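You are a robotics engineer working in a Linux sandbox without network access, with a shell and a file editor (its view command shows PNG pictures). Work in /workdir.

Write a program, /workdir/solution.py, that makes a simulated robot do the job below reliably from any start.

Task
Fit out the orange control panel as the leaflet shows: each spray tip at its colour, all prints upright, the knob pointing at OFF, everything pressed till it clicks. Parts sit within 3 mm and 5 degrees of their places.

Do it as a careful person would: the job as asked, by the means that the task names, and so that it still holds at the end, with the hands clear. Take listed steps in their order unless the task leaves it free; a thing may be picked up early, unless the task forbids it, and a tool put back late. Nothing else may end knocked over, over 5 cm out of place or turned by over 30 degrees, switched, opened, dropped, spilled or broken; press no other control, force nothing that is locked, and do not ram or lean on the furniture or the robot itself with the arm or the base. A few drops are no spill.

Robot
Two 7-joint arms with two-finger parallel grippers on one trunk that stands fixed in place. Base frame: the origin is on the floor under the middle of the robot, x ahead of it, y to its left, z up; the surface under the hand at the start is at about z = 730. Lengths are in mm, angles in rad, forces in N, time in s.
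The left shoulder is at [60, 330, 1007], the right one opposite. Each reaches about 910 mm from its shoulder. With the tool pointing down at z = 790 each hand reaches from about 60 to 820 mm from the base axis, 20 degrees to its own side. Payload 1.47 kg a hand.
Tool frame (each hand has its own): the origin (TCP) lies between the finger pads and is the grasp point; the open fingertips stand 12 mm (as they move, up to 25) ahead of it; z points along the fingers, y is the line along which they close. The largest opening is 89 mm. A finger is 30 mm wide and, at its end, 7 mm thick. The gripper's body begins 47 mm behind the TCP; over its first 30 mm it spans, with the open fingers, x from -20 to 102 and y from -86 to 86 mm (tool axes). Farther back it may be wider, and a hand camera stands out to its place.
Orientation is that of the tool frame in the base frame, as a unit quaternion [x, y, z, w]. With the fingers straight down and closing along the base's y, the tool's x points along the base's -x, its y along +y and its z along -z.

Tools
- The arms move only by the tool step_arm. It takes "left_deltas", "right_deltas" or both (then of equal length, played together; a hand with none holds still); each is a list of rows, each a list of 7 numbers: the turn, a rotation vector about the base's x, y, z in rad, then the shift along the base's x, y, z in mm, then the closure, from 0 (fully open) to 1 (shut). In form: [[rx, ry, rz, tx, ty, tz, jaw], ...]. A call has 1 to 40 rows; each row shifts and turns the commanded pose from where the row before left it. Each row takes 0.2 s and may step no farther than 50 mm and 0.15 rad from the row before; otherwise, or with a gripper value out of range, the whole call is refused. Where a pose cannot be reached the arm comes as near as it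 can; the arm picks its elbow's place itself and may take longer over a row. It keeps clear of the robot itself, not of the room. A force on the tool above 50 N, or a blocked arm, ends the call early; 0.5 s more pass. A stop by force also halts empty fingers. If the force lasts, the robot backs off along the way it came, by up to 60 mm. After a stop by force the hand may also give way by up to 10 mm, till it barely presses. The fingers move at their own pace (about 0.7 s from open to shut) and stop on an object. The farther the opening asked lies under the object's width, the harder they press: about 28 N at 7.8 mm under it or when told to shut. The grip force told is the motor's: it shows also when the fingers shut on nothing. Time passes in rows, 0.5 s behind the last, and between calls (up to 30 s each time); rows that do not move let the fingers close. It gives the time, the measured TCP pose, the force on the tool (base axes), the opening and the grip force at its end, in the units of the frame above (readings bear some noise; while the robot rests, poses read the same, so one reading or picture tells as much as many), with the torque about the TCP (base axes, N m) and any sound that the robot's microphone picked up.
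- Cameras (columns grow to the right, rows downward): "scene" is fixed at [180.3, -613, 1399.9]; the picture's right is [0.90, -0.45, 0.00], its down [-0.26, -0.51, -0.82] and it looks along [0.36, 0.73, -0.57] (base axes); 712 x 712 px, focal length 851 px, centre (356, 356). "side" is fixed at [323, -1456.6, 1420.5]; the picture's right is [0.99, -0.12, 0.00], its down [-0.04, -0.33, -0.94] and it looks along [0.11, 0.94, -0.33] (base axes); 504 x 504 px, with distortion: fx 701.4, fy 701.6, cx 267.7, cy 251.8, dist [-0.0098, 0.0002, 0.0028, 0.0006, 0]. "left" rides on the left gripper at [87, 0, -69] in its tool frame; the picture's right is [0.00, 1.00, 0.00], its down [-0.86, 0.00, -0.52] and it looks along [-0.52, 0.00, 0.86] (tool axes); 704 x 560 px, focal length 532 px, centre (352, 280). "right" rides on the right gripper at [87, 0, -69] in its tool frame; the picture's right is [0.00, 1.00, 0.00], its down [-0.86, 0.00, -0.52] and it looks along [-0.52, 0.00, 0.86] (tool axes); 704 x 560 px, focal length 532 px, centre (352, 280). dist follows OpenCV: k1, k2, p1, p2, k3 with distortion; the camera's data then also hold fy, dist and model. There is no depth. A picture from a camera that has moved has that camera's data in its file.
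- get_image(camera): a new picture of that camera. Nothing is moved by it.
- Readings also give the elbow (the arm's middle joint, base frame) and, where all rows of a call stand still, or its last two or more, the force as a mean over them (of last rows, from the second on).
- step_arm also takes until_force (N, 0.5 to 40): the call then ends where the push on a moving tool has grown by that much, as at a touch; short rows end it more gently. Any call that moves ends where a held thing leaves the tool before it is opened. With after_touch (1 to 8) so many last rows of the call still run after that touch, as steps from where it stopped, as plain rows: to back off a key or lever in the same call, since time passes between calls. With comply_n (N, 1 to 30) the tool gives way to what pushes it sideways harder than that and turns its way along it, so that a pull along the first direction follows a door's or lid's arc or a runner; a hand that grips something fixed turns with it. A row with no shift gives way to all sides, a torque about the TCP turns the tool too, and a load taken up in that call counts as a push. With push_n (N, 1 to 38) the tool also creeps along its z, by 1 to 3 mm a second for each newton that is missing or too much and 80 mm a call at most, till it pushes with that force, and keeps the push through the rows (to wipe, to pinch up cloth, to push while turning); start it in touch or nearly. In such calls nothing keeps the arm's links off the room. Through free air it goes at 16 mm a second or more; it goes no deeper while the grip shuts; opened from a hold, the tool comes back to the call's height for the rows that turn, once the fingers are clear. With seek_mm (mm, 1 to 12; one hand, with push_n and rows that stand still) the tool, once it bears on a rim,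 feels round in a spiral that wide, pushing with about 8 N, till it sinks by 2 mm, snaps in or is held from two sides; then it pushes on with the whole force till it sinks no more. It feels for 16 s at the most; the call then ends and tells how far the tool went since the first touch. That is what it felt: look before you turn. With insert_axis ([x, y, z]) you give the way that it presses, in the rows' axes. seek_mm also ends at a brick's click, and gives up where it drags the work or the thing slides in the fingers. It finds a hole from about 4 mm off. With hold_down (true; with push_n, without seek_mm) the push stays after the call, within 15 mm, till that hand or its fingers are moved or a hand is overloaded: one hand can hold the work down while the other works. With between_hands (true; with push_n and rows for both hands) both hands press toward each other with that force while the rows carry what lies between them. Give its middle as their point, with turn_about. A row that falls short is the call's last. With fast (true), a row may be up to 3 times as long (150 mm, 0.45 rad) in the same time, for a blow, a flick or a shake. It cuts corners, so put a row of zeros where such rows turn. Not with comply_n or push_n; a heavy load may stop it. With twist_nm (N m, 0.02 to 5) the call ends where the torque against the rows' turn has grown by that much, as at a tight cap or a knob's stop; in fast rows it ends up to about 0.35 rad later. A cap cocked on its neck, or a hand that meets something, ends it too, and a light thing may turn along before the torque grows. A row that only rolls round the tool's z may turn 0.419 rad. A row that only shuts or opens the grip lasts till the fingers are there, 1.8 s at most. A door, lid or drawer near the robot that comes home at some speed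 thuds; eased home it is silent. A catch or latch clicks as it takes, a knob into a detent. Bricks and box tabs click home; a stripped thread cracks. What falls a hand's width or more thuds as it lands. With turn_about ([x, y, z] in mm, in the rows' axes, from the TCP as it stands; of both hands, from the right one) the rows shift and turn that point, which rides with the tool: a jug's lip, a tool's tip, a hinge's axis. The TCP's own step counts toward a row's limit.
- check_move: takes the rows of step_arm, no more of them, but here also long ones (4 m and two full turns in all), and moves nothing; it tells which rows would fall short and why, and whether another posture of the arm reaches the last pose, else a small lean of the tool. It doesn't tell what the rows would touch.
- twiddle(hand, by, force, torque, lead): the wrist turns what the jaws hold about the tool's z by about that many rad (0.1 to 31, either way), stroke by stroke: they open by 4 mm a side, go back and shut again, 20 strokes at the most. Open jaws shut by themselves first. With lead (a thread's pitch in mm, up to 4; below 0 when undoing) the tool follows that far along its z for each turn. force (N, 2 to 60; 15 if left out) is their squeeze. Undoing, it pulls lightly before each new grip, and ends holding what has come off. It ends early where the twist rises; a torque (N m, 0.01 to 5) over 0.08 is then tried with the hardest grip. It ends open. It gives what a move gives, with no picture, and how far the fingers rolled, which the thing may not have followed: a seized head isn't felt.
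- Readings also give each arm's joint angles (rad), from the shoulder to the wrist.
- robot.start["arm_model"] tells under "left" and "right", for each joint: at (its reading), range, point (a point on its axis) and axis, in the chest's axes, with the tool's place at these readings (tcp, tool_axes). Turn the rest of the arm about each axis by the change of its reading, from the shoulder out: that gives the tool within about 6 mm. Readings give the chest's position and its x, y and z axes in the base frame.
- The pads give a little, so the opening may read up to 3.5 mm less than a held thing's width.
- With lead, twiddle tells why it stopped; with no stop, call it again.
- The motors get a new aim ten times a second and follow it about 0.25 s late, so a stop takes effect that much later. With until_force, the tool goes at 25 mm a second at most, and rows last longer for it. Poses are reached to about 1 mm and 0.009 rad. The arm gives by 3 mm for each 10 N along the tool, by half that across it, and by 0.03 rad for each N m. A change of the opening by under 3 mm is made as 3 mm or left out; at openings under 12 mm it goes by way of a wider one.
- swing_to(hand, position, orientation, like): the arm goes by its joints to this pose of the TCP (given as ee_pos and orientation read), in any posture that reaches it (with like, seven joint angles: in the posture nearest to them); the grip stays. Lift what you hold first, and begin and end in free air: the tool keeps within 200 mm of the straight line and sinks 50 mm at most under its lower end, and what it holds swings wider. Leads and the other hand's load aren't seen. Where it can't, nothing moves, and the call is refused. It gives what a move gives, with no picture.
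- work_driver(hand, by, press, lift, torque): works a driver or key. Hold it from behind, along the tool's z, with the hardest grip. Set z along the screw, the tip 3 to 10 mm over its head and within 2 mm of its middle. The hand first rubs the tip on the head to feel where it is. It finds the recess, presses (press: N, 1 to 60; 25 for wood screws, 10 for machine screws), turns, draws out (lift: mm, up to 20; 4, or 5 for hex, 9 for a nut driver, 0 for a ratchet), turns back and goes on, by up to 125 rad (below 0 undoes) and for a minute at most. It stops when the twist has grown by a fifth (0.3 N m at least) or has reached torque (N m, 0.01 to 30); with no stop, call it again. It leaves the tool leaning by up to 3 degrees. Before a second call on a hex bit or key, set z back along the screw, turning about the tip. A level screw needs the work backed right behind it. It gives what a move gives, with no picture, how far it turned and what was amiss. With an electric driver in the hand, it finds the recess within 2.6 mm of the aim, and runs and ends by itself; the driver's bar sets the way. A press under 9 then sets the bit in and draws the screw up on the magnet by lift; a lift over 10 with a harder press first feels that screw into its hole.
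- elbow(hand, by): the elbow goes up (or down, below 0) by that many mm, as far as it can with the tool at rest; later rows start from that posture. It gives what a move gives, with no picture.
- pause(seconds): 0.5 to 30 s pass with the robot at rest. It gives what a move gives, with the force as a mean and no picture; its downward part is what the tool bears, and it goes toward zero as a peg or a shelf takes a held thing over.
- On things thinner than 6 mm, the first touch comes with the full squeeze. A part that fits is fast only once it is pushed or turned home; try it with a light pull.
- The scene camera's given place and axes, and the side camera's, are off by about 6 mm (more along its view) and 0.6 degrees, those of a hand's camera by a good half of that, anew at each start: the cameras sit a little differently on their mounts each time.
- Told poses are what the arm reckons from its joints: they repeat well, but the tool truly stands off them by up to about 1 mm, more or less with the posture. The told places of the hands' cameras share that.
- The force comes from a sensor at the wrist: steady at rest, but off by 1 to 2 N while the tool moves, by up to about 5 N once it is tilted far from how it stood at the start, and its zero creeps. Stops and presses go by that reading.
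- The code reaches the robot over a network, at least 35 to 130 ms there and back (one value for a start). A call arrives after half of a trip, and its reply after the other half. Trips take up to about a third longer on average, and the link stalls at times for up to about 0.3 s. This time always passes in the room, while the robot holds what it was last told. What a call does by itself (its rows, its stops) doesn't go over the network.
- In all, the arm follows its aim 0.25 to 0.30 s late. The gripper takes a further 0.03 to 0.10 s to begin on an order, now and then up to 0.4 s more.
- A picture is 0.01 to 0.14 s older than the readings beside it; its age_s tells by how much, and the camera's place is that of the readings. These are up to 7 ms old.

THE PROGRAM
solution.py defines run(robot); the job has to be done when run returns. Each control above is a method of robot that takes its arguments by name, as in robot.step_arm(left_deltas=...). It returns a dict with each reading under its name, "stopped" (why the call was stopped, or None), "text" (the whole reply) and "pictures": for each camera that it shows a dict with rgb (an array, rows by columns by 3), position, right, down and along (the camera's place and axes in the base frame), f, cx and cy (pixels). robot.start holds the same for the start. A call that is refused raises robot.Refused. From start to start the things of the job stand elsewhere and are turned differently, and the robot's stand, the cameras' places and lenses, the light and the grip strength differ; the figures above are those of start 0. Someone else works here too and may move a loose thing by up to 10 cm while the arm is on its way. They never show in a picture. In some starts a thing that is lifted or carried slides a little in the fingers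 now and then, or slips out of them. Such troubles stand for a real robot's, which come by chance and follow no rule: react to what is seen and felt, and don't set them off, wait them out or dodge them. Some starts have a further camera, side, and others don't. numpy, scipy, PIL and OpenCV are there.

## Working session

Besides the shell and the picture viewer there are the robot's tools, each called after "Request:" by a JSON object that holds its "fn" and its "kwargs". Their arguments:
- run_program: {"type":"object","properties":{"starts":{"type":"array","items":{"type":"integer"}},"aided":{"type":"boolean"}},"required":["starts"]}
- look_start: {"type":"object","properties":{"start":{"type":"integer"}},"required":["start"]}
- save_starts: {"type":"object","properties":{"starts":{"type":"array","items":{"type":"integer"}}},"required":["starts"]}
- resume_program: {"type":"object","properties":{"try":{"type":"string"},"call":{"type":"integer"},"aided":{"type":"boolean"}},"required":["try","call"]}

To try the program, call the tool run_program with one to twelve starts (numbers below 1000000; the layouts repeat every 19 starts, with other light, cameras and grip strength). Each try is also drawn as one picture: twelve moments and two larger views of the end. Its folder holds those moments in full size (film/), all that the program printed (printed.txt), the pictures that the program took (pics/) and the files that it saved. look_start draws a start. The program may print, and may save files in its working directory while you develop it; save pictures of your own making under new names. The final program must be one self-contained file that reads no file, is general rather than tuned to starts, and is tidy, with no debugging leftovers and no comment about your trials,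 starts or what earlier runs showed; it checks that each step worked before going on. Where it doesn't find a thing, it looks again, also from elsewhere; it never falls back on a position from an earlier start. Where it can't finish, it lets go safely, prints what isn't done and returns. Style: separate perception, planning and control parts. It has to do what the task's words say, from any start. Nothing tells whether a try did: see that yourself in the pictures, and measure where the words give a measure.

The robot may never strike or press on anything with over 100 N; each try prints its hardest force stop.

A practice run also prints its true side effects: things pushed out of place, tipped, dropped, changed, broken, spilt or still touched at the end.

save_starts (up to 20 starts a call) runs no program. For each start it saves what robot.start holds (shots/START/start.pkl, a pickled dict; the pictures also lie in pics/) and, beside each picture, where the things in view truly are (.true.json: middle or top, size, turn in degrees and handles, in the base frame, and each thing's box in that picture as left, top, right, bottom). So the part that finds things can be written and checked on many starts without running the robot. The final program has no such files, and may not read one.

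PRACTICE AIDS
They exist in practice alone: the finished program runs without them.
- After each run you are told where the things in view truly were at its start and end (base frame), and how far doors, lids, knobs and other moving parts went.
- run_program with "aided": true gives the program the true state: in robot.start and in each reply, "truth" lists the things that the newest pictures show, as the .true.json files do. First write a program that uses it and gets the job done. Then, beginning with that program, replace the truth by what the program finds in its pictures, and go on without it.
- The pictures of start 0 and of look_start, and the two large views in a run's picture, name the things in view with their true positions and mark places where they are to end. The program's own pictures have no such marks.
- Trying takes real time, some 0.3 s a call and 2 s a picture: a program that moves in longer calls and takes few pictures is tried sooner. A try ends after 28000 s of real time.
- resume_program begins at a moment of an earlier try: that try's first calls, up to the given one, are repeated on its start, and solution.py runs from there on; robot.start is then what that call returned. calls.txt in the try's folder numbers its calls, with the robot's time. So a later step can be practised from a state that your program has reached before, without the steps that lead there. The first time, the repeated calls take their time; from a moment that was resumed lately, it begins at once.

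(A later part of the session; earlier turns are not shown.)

```bash
cd /workdir && for f in runs/03[0256]_start*/notes.txt; do grep -B2 -A1 "passed its limit" $f | cut -c1-110 | sed "s|^|${f:5:11} |"; done | head -80
```

```text
030_start46 283    17 [0.8 -0.4 1.2|-0.2 -0.8 -0.1] [-3.4 1.0 13.5]
030_start46 284 HEARD snap
030_start46 284 STOPPED stopped in row 3 (left hand): the force on the tool passed its limit at 50 N (the readings are fro
030_start46 284    21 [1.2 0.1 0.3|-0.3 -0.7 -0.3] [-5.0 1.5 20.4]
030_start53 235    17 [0.9 -0.6 1.1|0.1 -0.5 0.2] [-5.1 0.9 14.4]
030_start53 236 HEARD snap
030_start53 236 STOPPED stopped in row 3 (left hand): the force on the tool passed its limit at 50 N (the readings are fro
030_start53 236    21 [1.0 -0.3 0.3|0.3 -0.5 0.2] [-6.1 1.2 20.4]
032_start56 162    17 [1.0 -0.0 1.0|0.3 -0.4 0.1] [-4.0 0.7 14.2]
032_start56 163 HEARD snap
032_start56 163 STOPPED stopped in row 3 (left hand): the force on the tool passed its limit at 50 N (the readings are fro
032_start56 163    21 [0.2 0.1 0.2|0.2 -0.1 0.0] [-5.7 0.7 20.8]
032_start56 --
032_start56 1135    21 [1.9 -0.9 4.0|-0.7 -1.1 0.3] [-1.8 0.5 18.8]
032_start56 1136 HEARD snap
032_start56 1136 STOPPED stopped in row 3 (left hand): the force on the tool passed its limit at 50 N (the readings are fr
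032_start56 1136    25 [0.5 0.0 -0.6|-0.5 -0.8 0.3] [-0.7 0.1 21.4]
032_start59 1315    17 [0.9 -1.0 4.8|-0.2 -0.5 0.3] [-3.9 0.3 13.9]
032_start59 1316 HEARD snap
032_start59 1316 STOPPED stopped in row 3 (left hand): the force on the tool passed its limit at 50 N (the readings are fr
032_start59 1316    21 [-0.1 0.2 -0.2|-0.1 -0.3 0.4] [-4.4 0.9 18.1]
032_start61 231    21 [0.5 -0.4 0.6|-0.2 -0.8 -0.1] [-5.7 1.3 20.5]
032_start61 232 HEARD snap
032_start61 232 STOPPED stopped in row 2 (left hand): the force on the tool passed its limit at 50 N (the readings are fro
032_start61 232    25 [0.8 -0.5 -0.1|-0.3 -0.7 -0.1] [-7.6 1.8 26.0]
032_start61 --
032_start61 456    17 [0.1 0.4 -0.4|-0.1 -0.3 0.3] [-4.4 1.2 14.8]
032_start61 457 HEARD snap
032_start61 457 STOPPED stopped in row 3 (left hand): the force on the tool passed its limit at 50 N (the readings are fro
032_start61 457    21 [0.3 0.7 -1.5|-0.1 -0.2 0.3] [-5.9 1.3 20.9]
032_start64 222    17 [1.6 -0.4 1.0|0.2 -0.8 0.1] [-4.4 0.5 14.6]
032_start64 223 HEARD snap
032_start64 223 STOPPED stopped in row 3 (left hand): the force on the tool passed its limit at 50 N (the readings are fro
032_start64 223    21 [1.8 -0.1 0.1|0.0 -0.6 0.0] [-5.9 0.7 20.2]
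032_start64 --
032_start64 838    7 [1.2 0.7 5.7|-0.1 -0.2 -0.1] [-2.0 0.2 5.5]
032_start64 839 HEARD snap
032_start64 839 STOPPED stopped in row 3 (left hand): the force on the tool passed its limit at 50 N (the readings are fro
032_start64 839    17 [-0.4 -0.1 -0.4|-0.0 -0.1 -0.1] [-3.3 0.2 11.9]
032_start65 643    17 [1.0 -0.5 2.2|0.0 -0.6 0.1] [-4.8 2.6 14.4]
032_start65 644 HEARD snap
032_start65 644 STOPPED stopped in row 3 (left hand): the force on the tool passed its limit at 50 N (the readings are fro
032_start65 644    21 [1.2 -0.7 1.5|0.0 -0.5 0.1] [-6.2 3.0 19.8]
035_start78 321 hover [0.0 -1.1 9.4|-0.1 -0.2 -0.1]
035_start78 322 touch [-0.1 -0.1 5.1|-0.1 -0.2 -0.1] [-0.2 0.1 1.0] True
035_start78 323 STOPPED stopped in row 3 (left hand): the force on the tool passed its limit at 50 N (the readings are fro
035_start78 323 push [-0.2 -1.0 1.5|-0.3 -0.1 -0.1] [-2.2 0.6 6.0]
035_start78 --
035_start78 909 seen 0.56 [0.3 0.2 -0.0|-0.1 0.2 0.0]
035_start78 912 seen 0.58 [-0.3 -0.0 -0.1|0.1 -0.1 0.2]
035_start78 924 STOPPED stopped in row 1 (right hand): the force on the tool passed its limit at 50 N (the readings are fr
035_start78 925 grip 22.10 21.90 25.90 [-0.0 -0.4 1.0] [-0.0 2.1 0.4|0.5 0.5 0.3]
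036_start84 159 touch [0.4 -0.0 5.0|-0.3 -0.0 -0.3] [-0.7 0.3 -0.1] True
036_start84 160 push [1.5 -0.1 4.6|-0.5 -0.5 -0.3] [-2.2 0.6 5.3]
036_start84 161 STOPPED stopped in row 3 (left hand): the force on the tool passed its limit at 50 N (the readings are fro
036_start84 161 seek [0.8 -0.1 1.5|-0.3 -0.0 -0.3] [-2.2 0.5 7.7]
```

```bash
cd /workdir && python3 dev/final.py && wc solution.py && sed -n 30,560p solution.py
```

```text
LOCAL read_labels {'row'}
UNUSED run
UNUSED __str__
2630 lines
  2629  14714 124795 solution.py

def wrap(angle):
    return (angle + np.pi) % (2 * np.pi) - np.pi


def frame(rotation=np.eye(3), position=(0, 0, 0)):
    pose = np.eye(4)
    pose[:3, :3] = rotation
    pose[:3, 3] = position
    return pose


def shift(x=0.0, y=0.0, z=0.0):
    return frame(position=(x, y, z))


def turn(x=0.0, y=0.0, z=0.0):
    return frame(Rotation.from_rotvec([x, y, z]).as_matrix())


def inverse(pose):
    return frame(pose[:3, :3].T, -pose[:3, :3].T @ pose[:3, 3])


def carry(pose, points):
    """Points of a frame, expressed in the frame's parent."""
    return np.asarray(points, float) @ pose[:3, :3].T + pose[:3, 3]


def moved(pose, step):
    """The pose, shifted along its parent's axes."""
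    return frame(pose[:3, :3], pose[:3, 3] + step)


def turn_between(start, end):
    """Rotation vector, in the parent's axes, from one pose to another."""
    return Rotation.from_matrix(end[:3, :3] @ start[:3, :3].T).as_rotvec()


def swing_onto(a, b):
    """The least rotation that takes direction a to direction b."""
    a, b = unit(a), unit(b)
    axis = np.cross(a, b)
    return Rotation.from_rotvec(unit(axis) * np.arctan2(np.linalg.norm(axis), a @ b)).as_matrix()


def heading(pose, axis=0):
    return float(np.arctan2(pose[1, axis], pose[0, axis]))


def spun_like(pose, other):
    """The pose, turned about its own z as near to the other as it goes."""
    return pose @ turn(z=heading(inverse(pose) @ other))


def gap_xy(a, b):
    return float(np.linalg.norm(a[:2, 3] - b[:2, 3]))


TOOL_DOWN = turn(y=np.pi)
TABLE_Z = 730.0
CAMERA_MOUNT = frame(np.array([[0, 1, 0], [-0.8557, 0, -0.5175], [-0.5175, 0, 0.8557]]).T, (87, 0, -69))
FULL_OPENING = 88.8


def fingertip_reach(opening):
    """How far the fingertips stand ahead of the TCP; the linkage swings them forward as it shuts."""
    return float(np.sqrt(55.0 ** 2 - (opening / 2 - 8.6) ** 2) - 30.2)


# =============================================================================
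# The things of the job
# =============================================================================

COLOURS = ("table", "black", "white", "steel", "red", "yellow", "green", "blue", "orange", "wood", "display", "any")


def circle(x, y, radius):
    angles = np.linspace(0, 2 * np.pi, 72, endpoint=False)
    return np.stack([x + radius * np.cos(angles), y + radius * np.sin(angles)], 1)


def oblong(x, y, width, height):
    return np.array([(-1, -1), (1, -1), (1, 1), (-1, 1)]) * (width / 2, height / 2) + (x, y)


def along_polygon(corners, spacing):
    """Evenly spaced points on a closed polygon, with its direction at each."""
    sides = np.roll(corners, -1, 0) - corners
    ends = np.cumsum(np.linalg.norm(sides, axis=1))
    count = max(8, round(ends[-1] / spacing))
    places = (np.arange(count) + 0.5) * ends[-1] / count
    side = np.searchsorted(ends, places)
    directions = unit(sides[side])
    return corners[side] + sides[side] - directions * (ends[side] - places)[:, None], directions


@dataclass
class Tier:
    """A slice of a thing between two heights: a cylinder or tube of one width, or a box of two.

    Its top edge may have a chamfer, its bottom edge a lead-in and its bore a countersink.
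    """
    low: float
    high: float
    width: tuple
    colour: str
    bore: float = 0.0
    chamfer: float = 0.0
    lead: float = 0.0
    countersink: float = 0.0
    is_dome: bool = False

    @property
    def is_round(self):
        return len(self.width) == 1

    def outline(self, inset=0.0):
        width = np.subtract(self.width, 2 * inset)
        return circle(0, 0, width[0] / 2) if self.is_round else oblong(0, 0, *width)

    def rims(self):
        """Its level edges, each as (corners, height). A dome has none."""
        rims = {(self.lead, self.low), (0, self.low + self.lead),
                (0, self.high - self.chamfer), (self.chamfer, self.high)}
        if self.bore:
            wall = (self.width[0] - self.bore) / 2
            rims |= {(wall, self.low), (wall, self.high - self.countersink), (wall - self.countersink, self.high)}
        return [(self.outline(inset), z) for inset, z in sorted(rims) if not self.is_dome]

    def first_hit(self, eye, rays):
        """How far along each ray from the eye the tier is met; inf where it is missed."""
        def slab(axis, low, high):
            ends = (np.array([[low], [high]]) - eye[axis]) / (rays[:, axis] + 1e-12)
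            return ends.min(0), ends.max(0)

        def tube(radius):
            a, b = (rays[:, :2] ** 2).sum(1) + 1e-12, rays[:, :2] @ eye[:2]
            square = b * b - a * (eye[:2] @ eye[:2] - radius ** 2)
            root = np.where(square > 0, np.sqrt(np.abs(square)), -np.inf)
            return (-b - root) / a, (-b + root) / a

        spans = [slab(2, self.low, self.high)]
        if self.is_round:
            spans += [tube(self.width[0] / 2)]
        else:
            spans += [slab(axis, -width / 2, width / 2) for axis, width in enumerate(self.width)]
        enter, leave = np.max([s[0] for s in spans], 0), np.min([s[1] for s in spans], 0)
        if self.bore:
            into, out = tube(self.bore / 2)
            enter = np.where((enter > into) & (enter < out), out, enter)
        return np.where((enter < leave) & (enter > 0), enter, np.inf)


class Shape:
    """Tiers stacked along z, with coloured patches on the last one's top. A print reads along x, upright along y."""

    def __init__(self, tiers, patches=(), spacing=1.2, relief=0.0):
        self.tiers, self.spacing, self.face = list(tiers), spacing, tiers[-1].high + relief
        self.low, self.high = min(t.low for t in tiers), max(t.high for t in tiers)
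        self.middle = (self.low + self.high) / 2
        self.head = max(tiers, key=lambda tier: tier.width[0])
        self.radius = float(np.linalg.norm(self.head.width) / 2)
        self.paint = np.full((round(8 * self.radius) + 1,) * 2, COLOURS.index(tiers[-1].colour), np.uint8)
        for colour, corners in patches:
            cv2.fillPoly(self.paint, [np.int32(np.round((corners + self.radius) * 4))], COLOURS.index(colour))
        loops = [rim for tier in tiers for rim in tier.rims()]
        loops += [(corners, self.face) for _, corners in patches]
        lines = [(*along_polygon(corners, spacing), z) for corners, z in loops]
        points = np.vstack([np.c_[xy, np.full(len(xy), z)] for xy, _, z in lines])
        tangents = np.vstack([np.c_[direction, np.zeros(len(direction))] for _, direction, _ in lines])
        _, first, count = np.unique(points.round(2), axis=0, return_index=True, return_counts=True)
        self.rim_points, self.rim_tangents = points[first[count == 1]], tangents[first[count == 1]]

    def cast(self, eye, rays):
        """For rays in the shape's frame: the distance to it, and the colour met (-1 for none)."""
        hits = np.array([tier.first_hit(eye, rays) for tier in self.tiers])
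        distance = hits.min(0)
        met = np.isfinite(distance)
        colours = np.where(met, np.array([COLOURS.index(tier.colour) for tier in self.tiers])[hits.argmin(0)], -1)
        points = eye + rays * np.where(met, distance, 0)[:, None]
        on_top = met & (np.abs(points[:, 2] - self.tiers[-1].high) < 1e-4) & (hits.argmin(0) == len(hits) - 1)
        column, row = np.round((points[on_top, :2] + self.radius) * 4).astype(int).T
        colours[on_top] = self.paint[row, column]
        return distance, colours

    def edges(self, eye):
        """The edges that show from the eye, as (points, tangents) in the shape's frame."""
        points, tangents = [self.rim_points], [self.rim_tangents]
        for tier in (tier for tier in self.tiers if not tier.is_dome):
            if tier.is_round:
                radius = tier.width[0] / 2
                spread_angle = np.arccos(min(1.0, radius / max(np.hypot(*eye[:2]), 1e-6)))
                angles = np.arctan2(eye[1], eye[0]) + np.array([-1, 1]) * spread_angle
                feet = radius * np.c_[np.cos(angles), np.sin(angles)]
            else:
                feet = tier.outline()
            heights = np.arange(tier.low + self.spacing, tier.high - self.spacing / 2, self.spacing)
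            points.append(np.array([(*foot, z) for foot in feet for z in heights]).reshape(-1, 3))
            tangents.append(np.tile(UP, (len(points[-1]), 1)))
        points, tangents = np.vstack(points), np.vstack(tangents)
        rays = unit(points - eye)
        shown = self.cast(eye, rays)[0] > np.linalg.norm(points - eye, axis=1) - 1.0 - 1.5 * self.head.chamfer
        shown &= np.abs((rays * tangents).sum(1)) < 0.95
        return points[shown], tangents[shown]


class Squashed:
    """A soft shape, narrowed along its y by a factor."""

    def __init__(self, shape, factor):
        self.shape, self.scale = shape, np.array([1, factor, 1])

    def edges(self, eye):
        points, tangents = self.shape.edges(eye / self.scale)
        return points * self.scale, unit(tangents * self.scale)


class Assembly:
    """Shapes that are fixed to one another, each with its pose in the common frame."""

    def __init__(self, pieces):
        self.pieces = pieces

    def edges(self, eye):
        edges = [(pose, *shape.edges(carry(inverse(pose), eye))) for shape, pose in self.pieces]
        points = np.vstack([carry(pose, points) for pose, points, _ in edges])
        tangents = np.vstack([tangents @ pose[:3, :3].T for pose, _, tangents in edges])
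        shown = np.ones(len(points), bool)
        for shape, pose in self.pieces:
            distance = shape.cast(carry(inverse(pose), eye), unit(points - eye) @ pose[:3, :3])[0]
            shown &= distance > np.linalg.norm(points - eye, axis=1) - 1.0
        return points[shown], tangents[shown]


PANEL_HEIGHT = 34.0
TIP_HOLES = [(u, 40.0) for u in (-104.0, -52.0, 0.0, 52.0, 104.0)]
LABELS = [(u * 1.004, 62.2) for u, _ in TIP_HOLES]
SEATS = {"gauge": (-102.0, -34.0), "meter": (-36.0, -34.0), "indicator": (16.0, -34.0),
         "rocker": (58.0, -34.0), "knob": (110.0, -34.0)}
HOLES = [circle(*hole, 9.25) for hole in TIP_HOLES] + [
    circle(*SEATS["gauge"], 21.3), oblong(*SEATS["meter"], 40.5, 20.5),
    circle(*SEATS["indicator"], 8.3), oblong(*SEATS["rocker"], 18.5, 26.5)]
PANEL = Shape([Tier(-PANEL_HEIGHT, 0, (290, 144), "orange")],
              [("any", hole) for hole in HOLES] + [("any", oblong(*label, 33.6, 8.6)) for label in LABELS], spacing=2)
SHAFT = Shape([Tier(0, 12, (6,), "steel")])
RACK_HOLES = [(u, 0.0) for u in (-88.0, -44.0, 0.0, 44.0, 88.0)]
RACK_HEIGHT, RACK_DEPTH = 16.0, 12.0
RACK = Shape([Tier(-RACK_HEIGHT, -12, (236, 34), "wood"), Tier(-12, 0, (212, 34), "wood")],
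             [("any", circle(*hole, 7)) for hole in RACK_HOLES], spacing=2)
TIP_COLOURS = ("red", "yellow", "green", "white", "black")

LEAFLET_WIDTH, LEAFLET_HEIGHT, LEAFLET_LEAN = 420.0, 275.0, 0.52


@dataclass(eq=False)
class Kind:
    """A kind of part. Its origin lies on its axis, at the shoulder that comes to rest on the panel.

    `cue` is a patch of colour that gives it away: (colour, height on its axis, radius).
    `marks` tell which way up its print is: each a list of polygons, lighter than their ground unless `ink` is -1.
    """
    name: str
    shape: Shape
    cue: tuple
    lies: bool = False
    is_soft: bool = False
    marks: tuple = ()
    ink: int = 1

    @property
    def has_print(self):
        return bool(self.marks)

    @property
    def entry(self):
        """How far the part slides into its hole, or onto its shaft."""
        return -self.shape.low or SHAFT.high

    @property
    def well_in(self):
        """The height over its seat from which the part slides on by itself, as far as its catch."""
        return 0.4 * self.entry

    @property
    def standing(self):
        return shift(z=-self.shape.low)

    @property
    def inverted(self):
        return shift(z=self.shape.high) @ turn(y=np.pi)

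    @property
    def lying(self):
        """The ways to lie on a side."""
        widths = self.shape.head.width
        return [shift(z=widths[k % len(widths)] / 2) @ turn(y=np.pi / 2) @ turn(z=k * np.pi / 2)
                for k in range(1 if self.shape.head.is_round else 4)]

    @property
    def propped(self):
        """The ways to lie on a side, sunk until the end of the stem is down too."""
        poses = []
        for rest in self.lying if self.shape.low else []:
            gap = rest[2, 3] - self.shape.tiers[0].width[int(abs(rest[2, 1]) > 0.5)] / 2
            poses.append(turn(y=-np.arctan2(gap, self.entry)) @ rest)
        return poses

    @property
    def usual_rests(self):
        return self.lying if self.lies else [self.standing]

    @property
    def all_rests(self):
        return [self.standing, self.inverted, *self.lying]


def strokes(width, *lines):
    """Thin oblongs along lines, each a list of points."""
    oblongs = []
    for start, end in (np.array(pair, float) for line in lines for pair in itertools.pairwise(line)):
        aside = unit(end - start)[::-1] * (width / 2, -width / 2)
        oblongs.append(np.array([start - aside, start + aside, end + aside, end - aside]))
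    return oblongs


def letter_o(x, y, radius):
    return [*circle(x, y, radius)[::6], (x + radius, y)]


def letter_f(x, y):
    return [(x, y - 2.1), (x, y + 2), (x + 2.4, y + 2)], [(x, y), (x + 2.2, y)]


def dial():
    """The gauge's hub, its needle, which rests at the first tick, and its ticks."""
    ways = [np.array([np.cos(angle), np.sin(angle)]) for angle in np.radians(np.linspace(225, -45, 21))]
    ticks = [[(19.3 if k % 5 else 17.5) * way, 21.0 * way] for k, way in enumerate(ways)]
    return [HUB, *strokes(0.9, [0 * ways[0], 17 * ways[0]]), *strokes(0.45, *ticks)]


HUB = circle(0, 0, 2.15)
DISPLAY = oblong(0, 2.5, 36.3, 11.6)
POINTER = np.array([(-3.9, 0), (3.9, 0), (0, 15.2)])
WORD_ON = strokes(0.7, letter_o(-2.7, 5.8, 2.2), [(1.2, 3.3), (1.2, 8.3), (4.8, 3.3), (4.8, 8.3)])
WORD_OFF = strokes(0.7, letter_o(-3.7, -6.9, 1.9), *letter_f(-0.3, -6.9), *letter_f(3.4, -6.9))

GROMMET = Kind("grommet",
               Shape([Tier(-7, 0, (18,), "black", 12.3, lead=0.8),
                      Tier(0, 8, (26,), "black", 12.3, chamfer=1, countersink=1.2)]),
               ("black", 4, 13), is_soft=True)
GAUGE = Kind("gauge",
             Shape([Tier(-15.5, 0, (41.4,), "black"), Tier(0, 11.5, (50,), "steel", 45, chamfer=0.9),
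                    Tier(0, 9.3, (45,), "white")], [("any", HUB)], relief=0.5),
             ("white", 10, 23), marks=(dial(),), ink=-1)
METER = Kind("meter",
             Shape([Tier(-16.2, 0, (39.6, 20.2), "black", lead=1.2), Tier(0, 8.8, (45.8, 26.2), "black", chamfer=0.8)],
                   [("display", DISPLAY)]),
             ("display", 9, 13), marks=([DISPLAY],))
ROCKER = Kind("rocker",
              Shape([Tier(-16.5, 0, (18.2, 25.6), "black", lead=1), Tier(0, 7.8, (23.7, 31.7), "black", chamfer=0.6),
                     Tier(7.8, 10.5, (16.3, 24), "red")]),
              ("red", 10, 11), marks=(WORD_ON, WORD_OFF))
INDICATOR = Kind("indicator",
                 Shape([Tier(-11.8, 0, (15.8,), "black", lead=0.4), Tier(0, 9.1, (22,), "steel", chamfer=1),
                        Tier(9.1, 11.4, (16.4,), "blue"), Tier(11.4, 14.7, (9,), "blue", is_dome=True)]),
                 ("blue", 10, 6), lies=True)
KNOB = Kind("knob", Shape([Tier(0, 18.3, (31.4,), "black", chamfer=1)], [("white", POINTER)], relief=0.6),
            ("black", 12, 16), marks=([POINTER],))
TIP_STEM = [Tier(-17, -12.4, (11.8,), "steel"), Tier(-12.4, -9.1, (9.4,), "steel"), Tier(-9.1, 0, (11.8,), "steel")]
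TIPS = {colour: Kind(f"{colour} tip",
                     Shape([*TIP_STEM, Tier(0, 15.9, (21.9,), colour, 14.6, chamfer=1), Tier(0, 10, (14.6,), colour)],
                           [("steel", circle(0, 0, 4.7))], relief=1.8),
                     (colour, 8, 10), lies=True)
        for colour in TIP_COLOURS}
KINDS = [GROMMET, METER, GAUGE, ROCKER, INDICATOR, KNOB, *TIPS.values()]


# =============================================================================
# Perception
# =============================================================================


def sample(image, pixels):
    """Interpolated values of an image at an array of pixel positions."""
    grid = np.float32(pixels).reshape(len(pixels), -1, 2) - 0.5
    values = cv2.remap(image, grid[..., 0], grid[..., 1], cv2.INTER_LINEAR, borderMode=cv2.BORDER_REPLICATE)
    return values.reshape(pixels.shape[:-1] + image.shape[2:])


def soft_step(value, width):
    return 0.5 + 0.5 * np.tanh(value / width)


def tones_of(rgb):
    """Lightness and two colour differences, all on a log scale."""
    return np.log(rgb + 8) @ np.float32([[1 / 3, 1 / 3, 1 / 3], [1, -1, 0], [0, 1, -1]]).T


@dataclass
class Camera:
    """What has been learnt about a hand camera: its place on the hand, and the tint that it gives the grey table."""
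    mount: np.ndarray = field(default_factory=CAMERA_MOUNT.copy)
    tint: np.ndarray = field(default_factory=lambda: np.zeros(3, np.float32))


class Picture:
    """What a camera saw. The maps that are worked out from it are large, so only the latest few are kept."""

    HUES = {"red": (6, 17, 0.55), "orange": (39, 14, 0.7), "wood": (57, 14, 0.3), "yellow": (80, 14, 0.6),
            "green": (138, 25, 0.35), "blue": (-116, 25, 0.3), "display": (111, 25, 0.09)}

    def __init__(self, raw, in_sight, tint, pixels_per_mm):
        self.raw, self.in_sight, self.tint, self.pixels_per_mm = raw, in_sight, tint, pixels_per_mm

    @lru_cache(3)
    def rgb(self):
        return cv2.GaussianBlur(np.float32(self.raw), (0, 0), 0.7)

    def tones(self):
        return tones_of(self.rgb()) - self.tint

    @cached_property
    def table_lightness(self):
        """A coarse map of how light the table is round about each place."""
        small = self.tones()[5::10, 5::10]
        grey = self.in_sight[5::10, 5::10] & (np.hypot(small[..., 1], small[..., 2]) < 0.07)
        grey |= not grey.any()
        nearest = ndimage.distance_transform_edt(~grey, return_distances=False, return_indices=True)
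        span = int(np.clip(11 * self.pixels_per_mm, 13, 41)) | 1
        return cv2.GaussianBlur(ndimage.median_filter(small[..., 0][tuple(nearest)], span, mode="reflect"), (0, 0), 1.5)

    @lru_cache(3)
    def shades(self):
        """Lightness against the table's, which takes out soft shadows, and the hue and strength of the colour."""
        lightness, first, second = cv2.split(self.tones())
        strength, hue = cv2.cartToPolar(first, second)
        return lightness - cv2.resize(self.table_lightness, lightness.shape[::-1]), hue, strength

    def share_of(self, name):
        """How well each pixel goes with one of the COLOURS, from 0 to 1."""
        lightness, hue, strength = self.shades()
        if name in self.HUES:
            middle, width, least = self.HUES[name]
            off = wrap(hue - float(np.radians(middle))) / float(np.radians(width))
            share = np.exp(-np.square(off * off).clip(0, 20)) * soft_step(strength - least, least / 3)
            return share * soft_step(0.4 - strength, 0.1) if name == "display" else share
        if name == "steel":
            return soft_step(0.35 - strength, 0.15)
        if name == "black":
            return soft_step(-0.42 - lightness, 0.22) * soft_step(0.45 - strength, 0.2)
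        if name == "white":
            return soft_step(lightness - 0.22, 0.2) * soft_step(0.24 - strength, 0.08)
        if name == "table":
            return soft_step(0.11 - strength, 0.04) * (1 - self.share_of("black")) * (1 - self.share_of("white"))
        return 1 - np.maximum(self.share_of("orange"), self.share_of("wood"))

    @lru_cache(24)
    def colour(self, name):
        """The same, from 0 to 255."""
        return np.uint8(255 * self.share_of(name))

    @lru_cache(4)
    def grain(self):
        """Edge strength (0 to 1) times the cosine and sine of twice the edge's direction."""
        rgb, add_up = self.rgb(), np.ones((1, 3))
        scale = np.square(8 * (cv2.transform(rgb, add_up / 3) + 25))
        across, down = (cv2.Sobel(rgb, cv2.CV_32F, *order) for order in ((1, 0), (0, 1)))
        xx, yy, xy = (cv2.GaussianBlur(cv2.transform(a * b, add_up) / scale, (0, 0), 0.8)
                      for a, b in ((across, across), (down, down), (across, down)))
        total = xx + yy + 0.06 ** 2
        return cv2.merge([(xx - yy) / total, 2 * xy / total])


class View:
    """One picture of a hand camera, with the pose that it was taken from."""

    def __init__(self, shot, tool, opening, camera):
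        self.tool, self.opening, self.camera = tool, opening, camera
        self.focal, self.centre = shot["f"], np.array([shot["cx"], shot["cy"]])
        self.size = np.array(shot["rgb"].shape[1::-1])
        self.free = self.beside_fingers(opening)
        self.picture = Picture(shot["rgb"], self.free, camera.tint, self.focal / (self.pose[2, 3] - TABLE_Z))

    @property
    def pose(self):
        return self.tool @ self.camera.mount

    def pixels_of(self, local):
        return self.centre + self.focal * local[..., :2] / np.maximum(local[..., 2:], 1.0)

    def project(self, points):
        return self.pixels_of(carry(inverse(self.pose), points))

    def rays(self, pixels):
        return unit(np.c_[(pixels - self.centre) / self.focal, np.ones(len(pixels))]) @ self.pose[:3, :3].T

    def beside_fingers(self, opening):
        free = np.ones(self.size[::-1], np.uint8)
        half, tip = opening / 2, fingertip_reach(opening)
        for side in (1, -1):
            for ys, zs in (((half - 1, half + 8), (tip - 40, tip + 1)), ((half, half + 15), (tip - 40, tip - 12)),
                           ((half, half + 35), (tip - 70, tip - 34))):
                corners = np.array(list(itertools.product((-17, 17), np.multiply(ys, side), zs)))
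                outline = cv2.convexHull(np.int32(self.pixels_of(carry(inverse(self.camera.mount), corners))))
                cv2.fillConvexPoly(free, outline, 0)
        return free > 0

    def without(self, things, margin=3):
        """The same view with some things, each a (shape, pose), blanked out."""
        covered = np.zeros(self.free.shape, np.uint8)
        for shape, pose in things:
            points = carry(pose, shape.rim_points)
            if carry(inverse(self.pose), points)[:, 2].min() > 20:
                cv2.fillConvexPoly(covered, cv2.convexHull(np.int32(self.project(points))), 1)
        view = copy.copy(self)
        view.free = self.free & (cv2.dilate(covered, np.ones((2 * margin + 1,) * 2, np.uint8)) == 0)
        return view

    def shows(self, pixels, with_blanks=False):
        inside = ((pixels > 3) & (pixels < self.size - 3)).all(-1)
        column, row = np.moveaxis(np.clip(pixels, 0, self.size - 1).astype(int), -1, 0)
        return inside & (self.picture.in_sight if with_blanks else self.free)[row, column]

    def edges_of(self, shape, pose):
        """A shape's edges in this picture: (points in its frame, pixels, normals in the picture)."""
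        points, tangents = shape.edges(carry(inverse(pose), self.pose[:3, 3]))
        pixels = self.project(carry(pose, points))
        ahead = unit(self.project(carry(pose, points + 0.1 * tangents)) - pixels)
        shown = self.shows(pixels)
        return points[shown], pixels[shown], ahead[shown, ::-1] * (1, -1)
```

```bash
cd /workdir && cat src/32_calib.py; sed -n 1,52p src/35_prints.py; cat dev/final.py; grep -n "note\b\|note(\|pitch_of\|import pickle\|open(" solution.py
```

```text
def calibrate_mount(sightings, panel):
    """The camera's true place on its hand, from fits of the panel in views with different turns.

    A sighting is (view, fit). Returns the mount and the panel's pose.
    """
    spreads = np.array([2.5, 2.5, 6, 0.007, 0.007, 0.007, 5, 5, 0.6, 1e-4, 1e-4, 0.03])
    level = frame(turn(z=heading(panel))[:3, :3], (*panel[:2, 3], TABLE_Z + PANEL_HEIGHT))
    seen = []
    for view, fit in sightings:
        lever = np.eye(6)
        lever[:3, 3:] = np.cross(np.eye(3), fit.pose[:3, 3] - view.tool[:3, 3]).T
        scatter = np.linalg.inv(fit.information / 2 + 1e-6 * np.eye(6))
        scatter += lever @ np.diag([0.3 ** 2] * 3 + [0.001 ** 2] * 3) @ lever.T
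        seen.append((view.tool, inverse(view.pose) @ fit.pose, np.linalg.cholesky(np.linalg.inv(scatter)).T))

    def unpack(x):
        return CAMERA_MOUNT @ nudged(np.eye(4), (x * spreads)[:6]), nudged(level, (x * spreads)[6:])

    def misses(x):
        mount, pose = unpack(x)
        twists = [weight @ twist_between(pose, tool @ mount @ local) for tool, local, weight in seen]
        return np.concatenate([x, *twists])

    return unpack(least_squares(misses, np.zeros(12), loss="soft_l1", f_scale=2.0).x)


def fit_print(kind, pose, view):
    """The pose, turned about its axis and slid across it so that the part's print lies on the picture's.

    Returns it with how well they match, from 0 to 1.
    """
    step, spare = 0.25, 10
    half = int(max(np.linalg.norm(np.vstack(mark), axis=1).max() for mark in kind.marks) / step) + 8

    def detail(image, size):
        return cv2.GaussianBlur(image, (0, 0), size / step) - cv2.GaussianBlur(image, (0, 0), 3 * size / step)

    line = np.arange(-half - spare, half + spare + 1) * step
    pixels = view.project(carry(pose, np.stack(np.meshgrid(line, line, [kind.shape.face]), -1)[:, :, 0]))
    light = np.log(sample(view.picture.rgb(), pixels)[..., 1] + 25) * kind.ink
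    drawings = [np.zeros((2 * half + 1,) * 2, np.uint8) for _ in kind.marks]
    for drawing, mark in zip(drawings, kind.marks):
        for corners in mark:
            cv2.fillPoly(drawing, [np.int32(np.round(16 * (corners / step + half)))], 1, shift=4)

    def matches(angles, size):
        picture = np.tanh(detail(light, size) / 0.08) * np.float32(view.shows(pixels))
        templates = [np.tanh(detail(np.float32(drawing), size) / 0.25) for drawing in drawings]
        for angle in angles:
            warp = cv2.getRotationMatrix2D((half, half), -np.degrees(angle), 1)
            maps = [cv2.matchTemplate(picture, cv2.warpAffine(t, warp, t.shape) / np.abs(t).sum(), cv2.TM_CCORR)
                    for t in templates]
            slip = np.mean([cv2.minMaxLoc(response)[3] for response in maps], 0) - spare
            yield np.mean([response.max() for response in maps]), angle, *(slip * step)

    if not kind.shape.head.is_round:
        match, angle, _, _ = max(matches((0, np.pi), 0.35))
        return pose @ turn(z=angle), match
    rough = max(matches(np.radians(np.arange(0, 360, 3)), 0.6))[1]
    fine = np.array(list(matches(rough + np.radians(np.arange(-8, 8.1, 0.4)), 0.3)))
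    weights = (fine[:, 0] - np.percentile(fine[:, 0], 70)).clip(1e-9)
    _, angle, x, y = weights @ fine / weights.sum()
    return pose @ shift(x, y) @ turn(z=angle), fine[:, 0].max()


def read_labels(panel, views):
    """The colour of the label at each tip's hole."""
    shares = np.zeros((len(LABELS), len(TIP_COLOURS)))
    for row, label in zip(shares, LABELS):
        points = carry(panel, np.array([*label, 0]) + grid_of(3, 1) * (4, 0.8, 0))
        for view in views_on(views, points.mean(0), 20):
            pixels = view.project(points)
            row += [sample(view.picture.colour(name), pixels[None]).mean() for name in TIP_COLOURS]
    return [TIP_COLOURS[k] for k in linear_sum_assignment(shares, maximize=True)[1]]


import glob,re,ast,sys
parts=[]
for f in sorted(glob.glob('/workdir/src/*.py')):
    s=''.join(l for l in open(f) if not l.lstrip().startswith('note('))
    parts.append(s.strip('\n'))
s='\n\n\n'.join(parts)+'\n'
s=re.sub(r'\n{4,}','\n\n\n',s)
open(sys.argv[1] if len(sys.argv)>1 else '/workdir/solution.py','w').write(s)
t=ast.parse(s)
for i,l in enumerate(s.split('\n'),1):
    if len(l)>120: print('LONG',i,len(l),l.strip()[:60])
    if re.search(r'\bnote\(|pitch_of|traceback',l): print('DEBUG',i,l)
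words=re.findall(r'\w+',s)
from collections import Counter
c=Counter(words)
for n in ast.walk(t):
    names=[]
    if isinstance(n,(ast.FunctionDef,ast.ClassDef)): names=[n.name]
    elif isinstance(n,ast.Name) and isinstance(n.ctx,ast.Store): names=[n.id]
    elif isinstance(n,ast.Attribute) and isinstance(n.ctx,ast.Store): names=[n.attr]
    elif isinstance(n,ast.alias): names=[n.asname or n.name]
    for x in names:
        if c[x]<2: print('UNUSED',x)
    if isinstance(n,ast.FunctionDef):
        loads={m.id for m in ast.walk(n) if isinstance(m,ast.Name) and isinstance(m.ctx,ast.Load)}
        st={m.id for m in ast.walk(n) if isinstance(m,ast.Name) and isinstance(m.ctx,ast.Store)}|{a.arg for a in n.args.args}
        u=st-loads-{'_','self','cls'}
        if u: print('LOCAL',n.name,u)
print(len(s.split('\n')),'lines')
```

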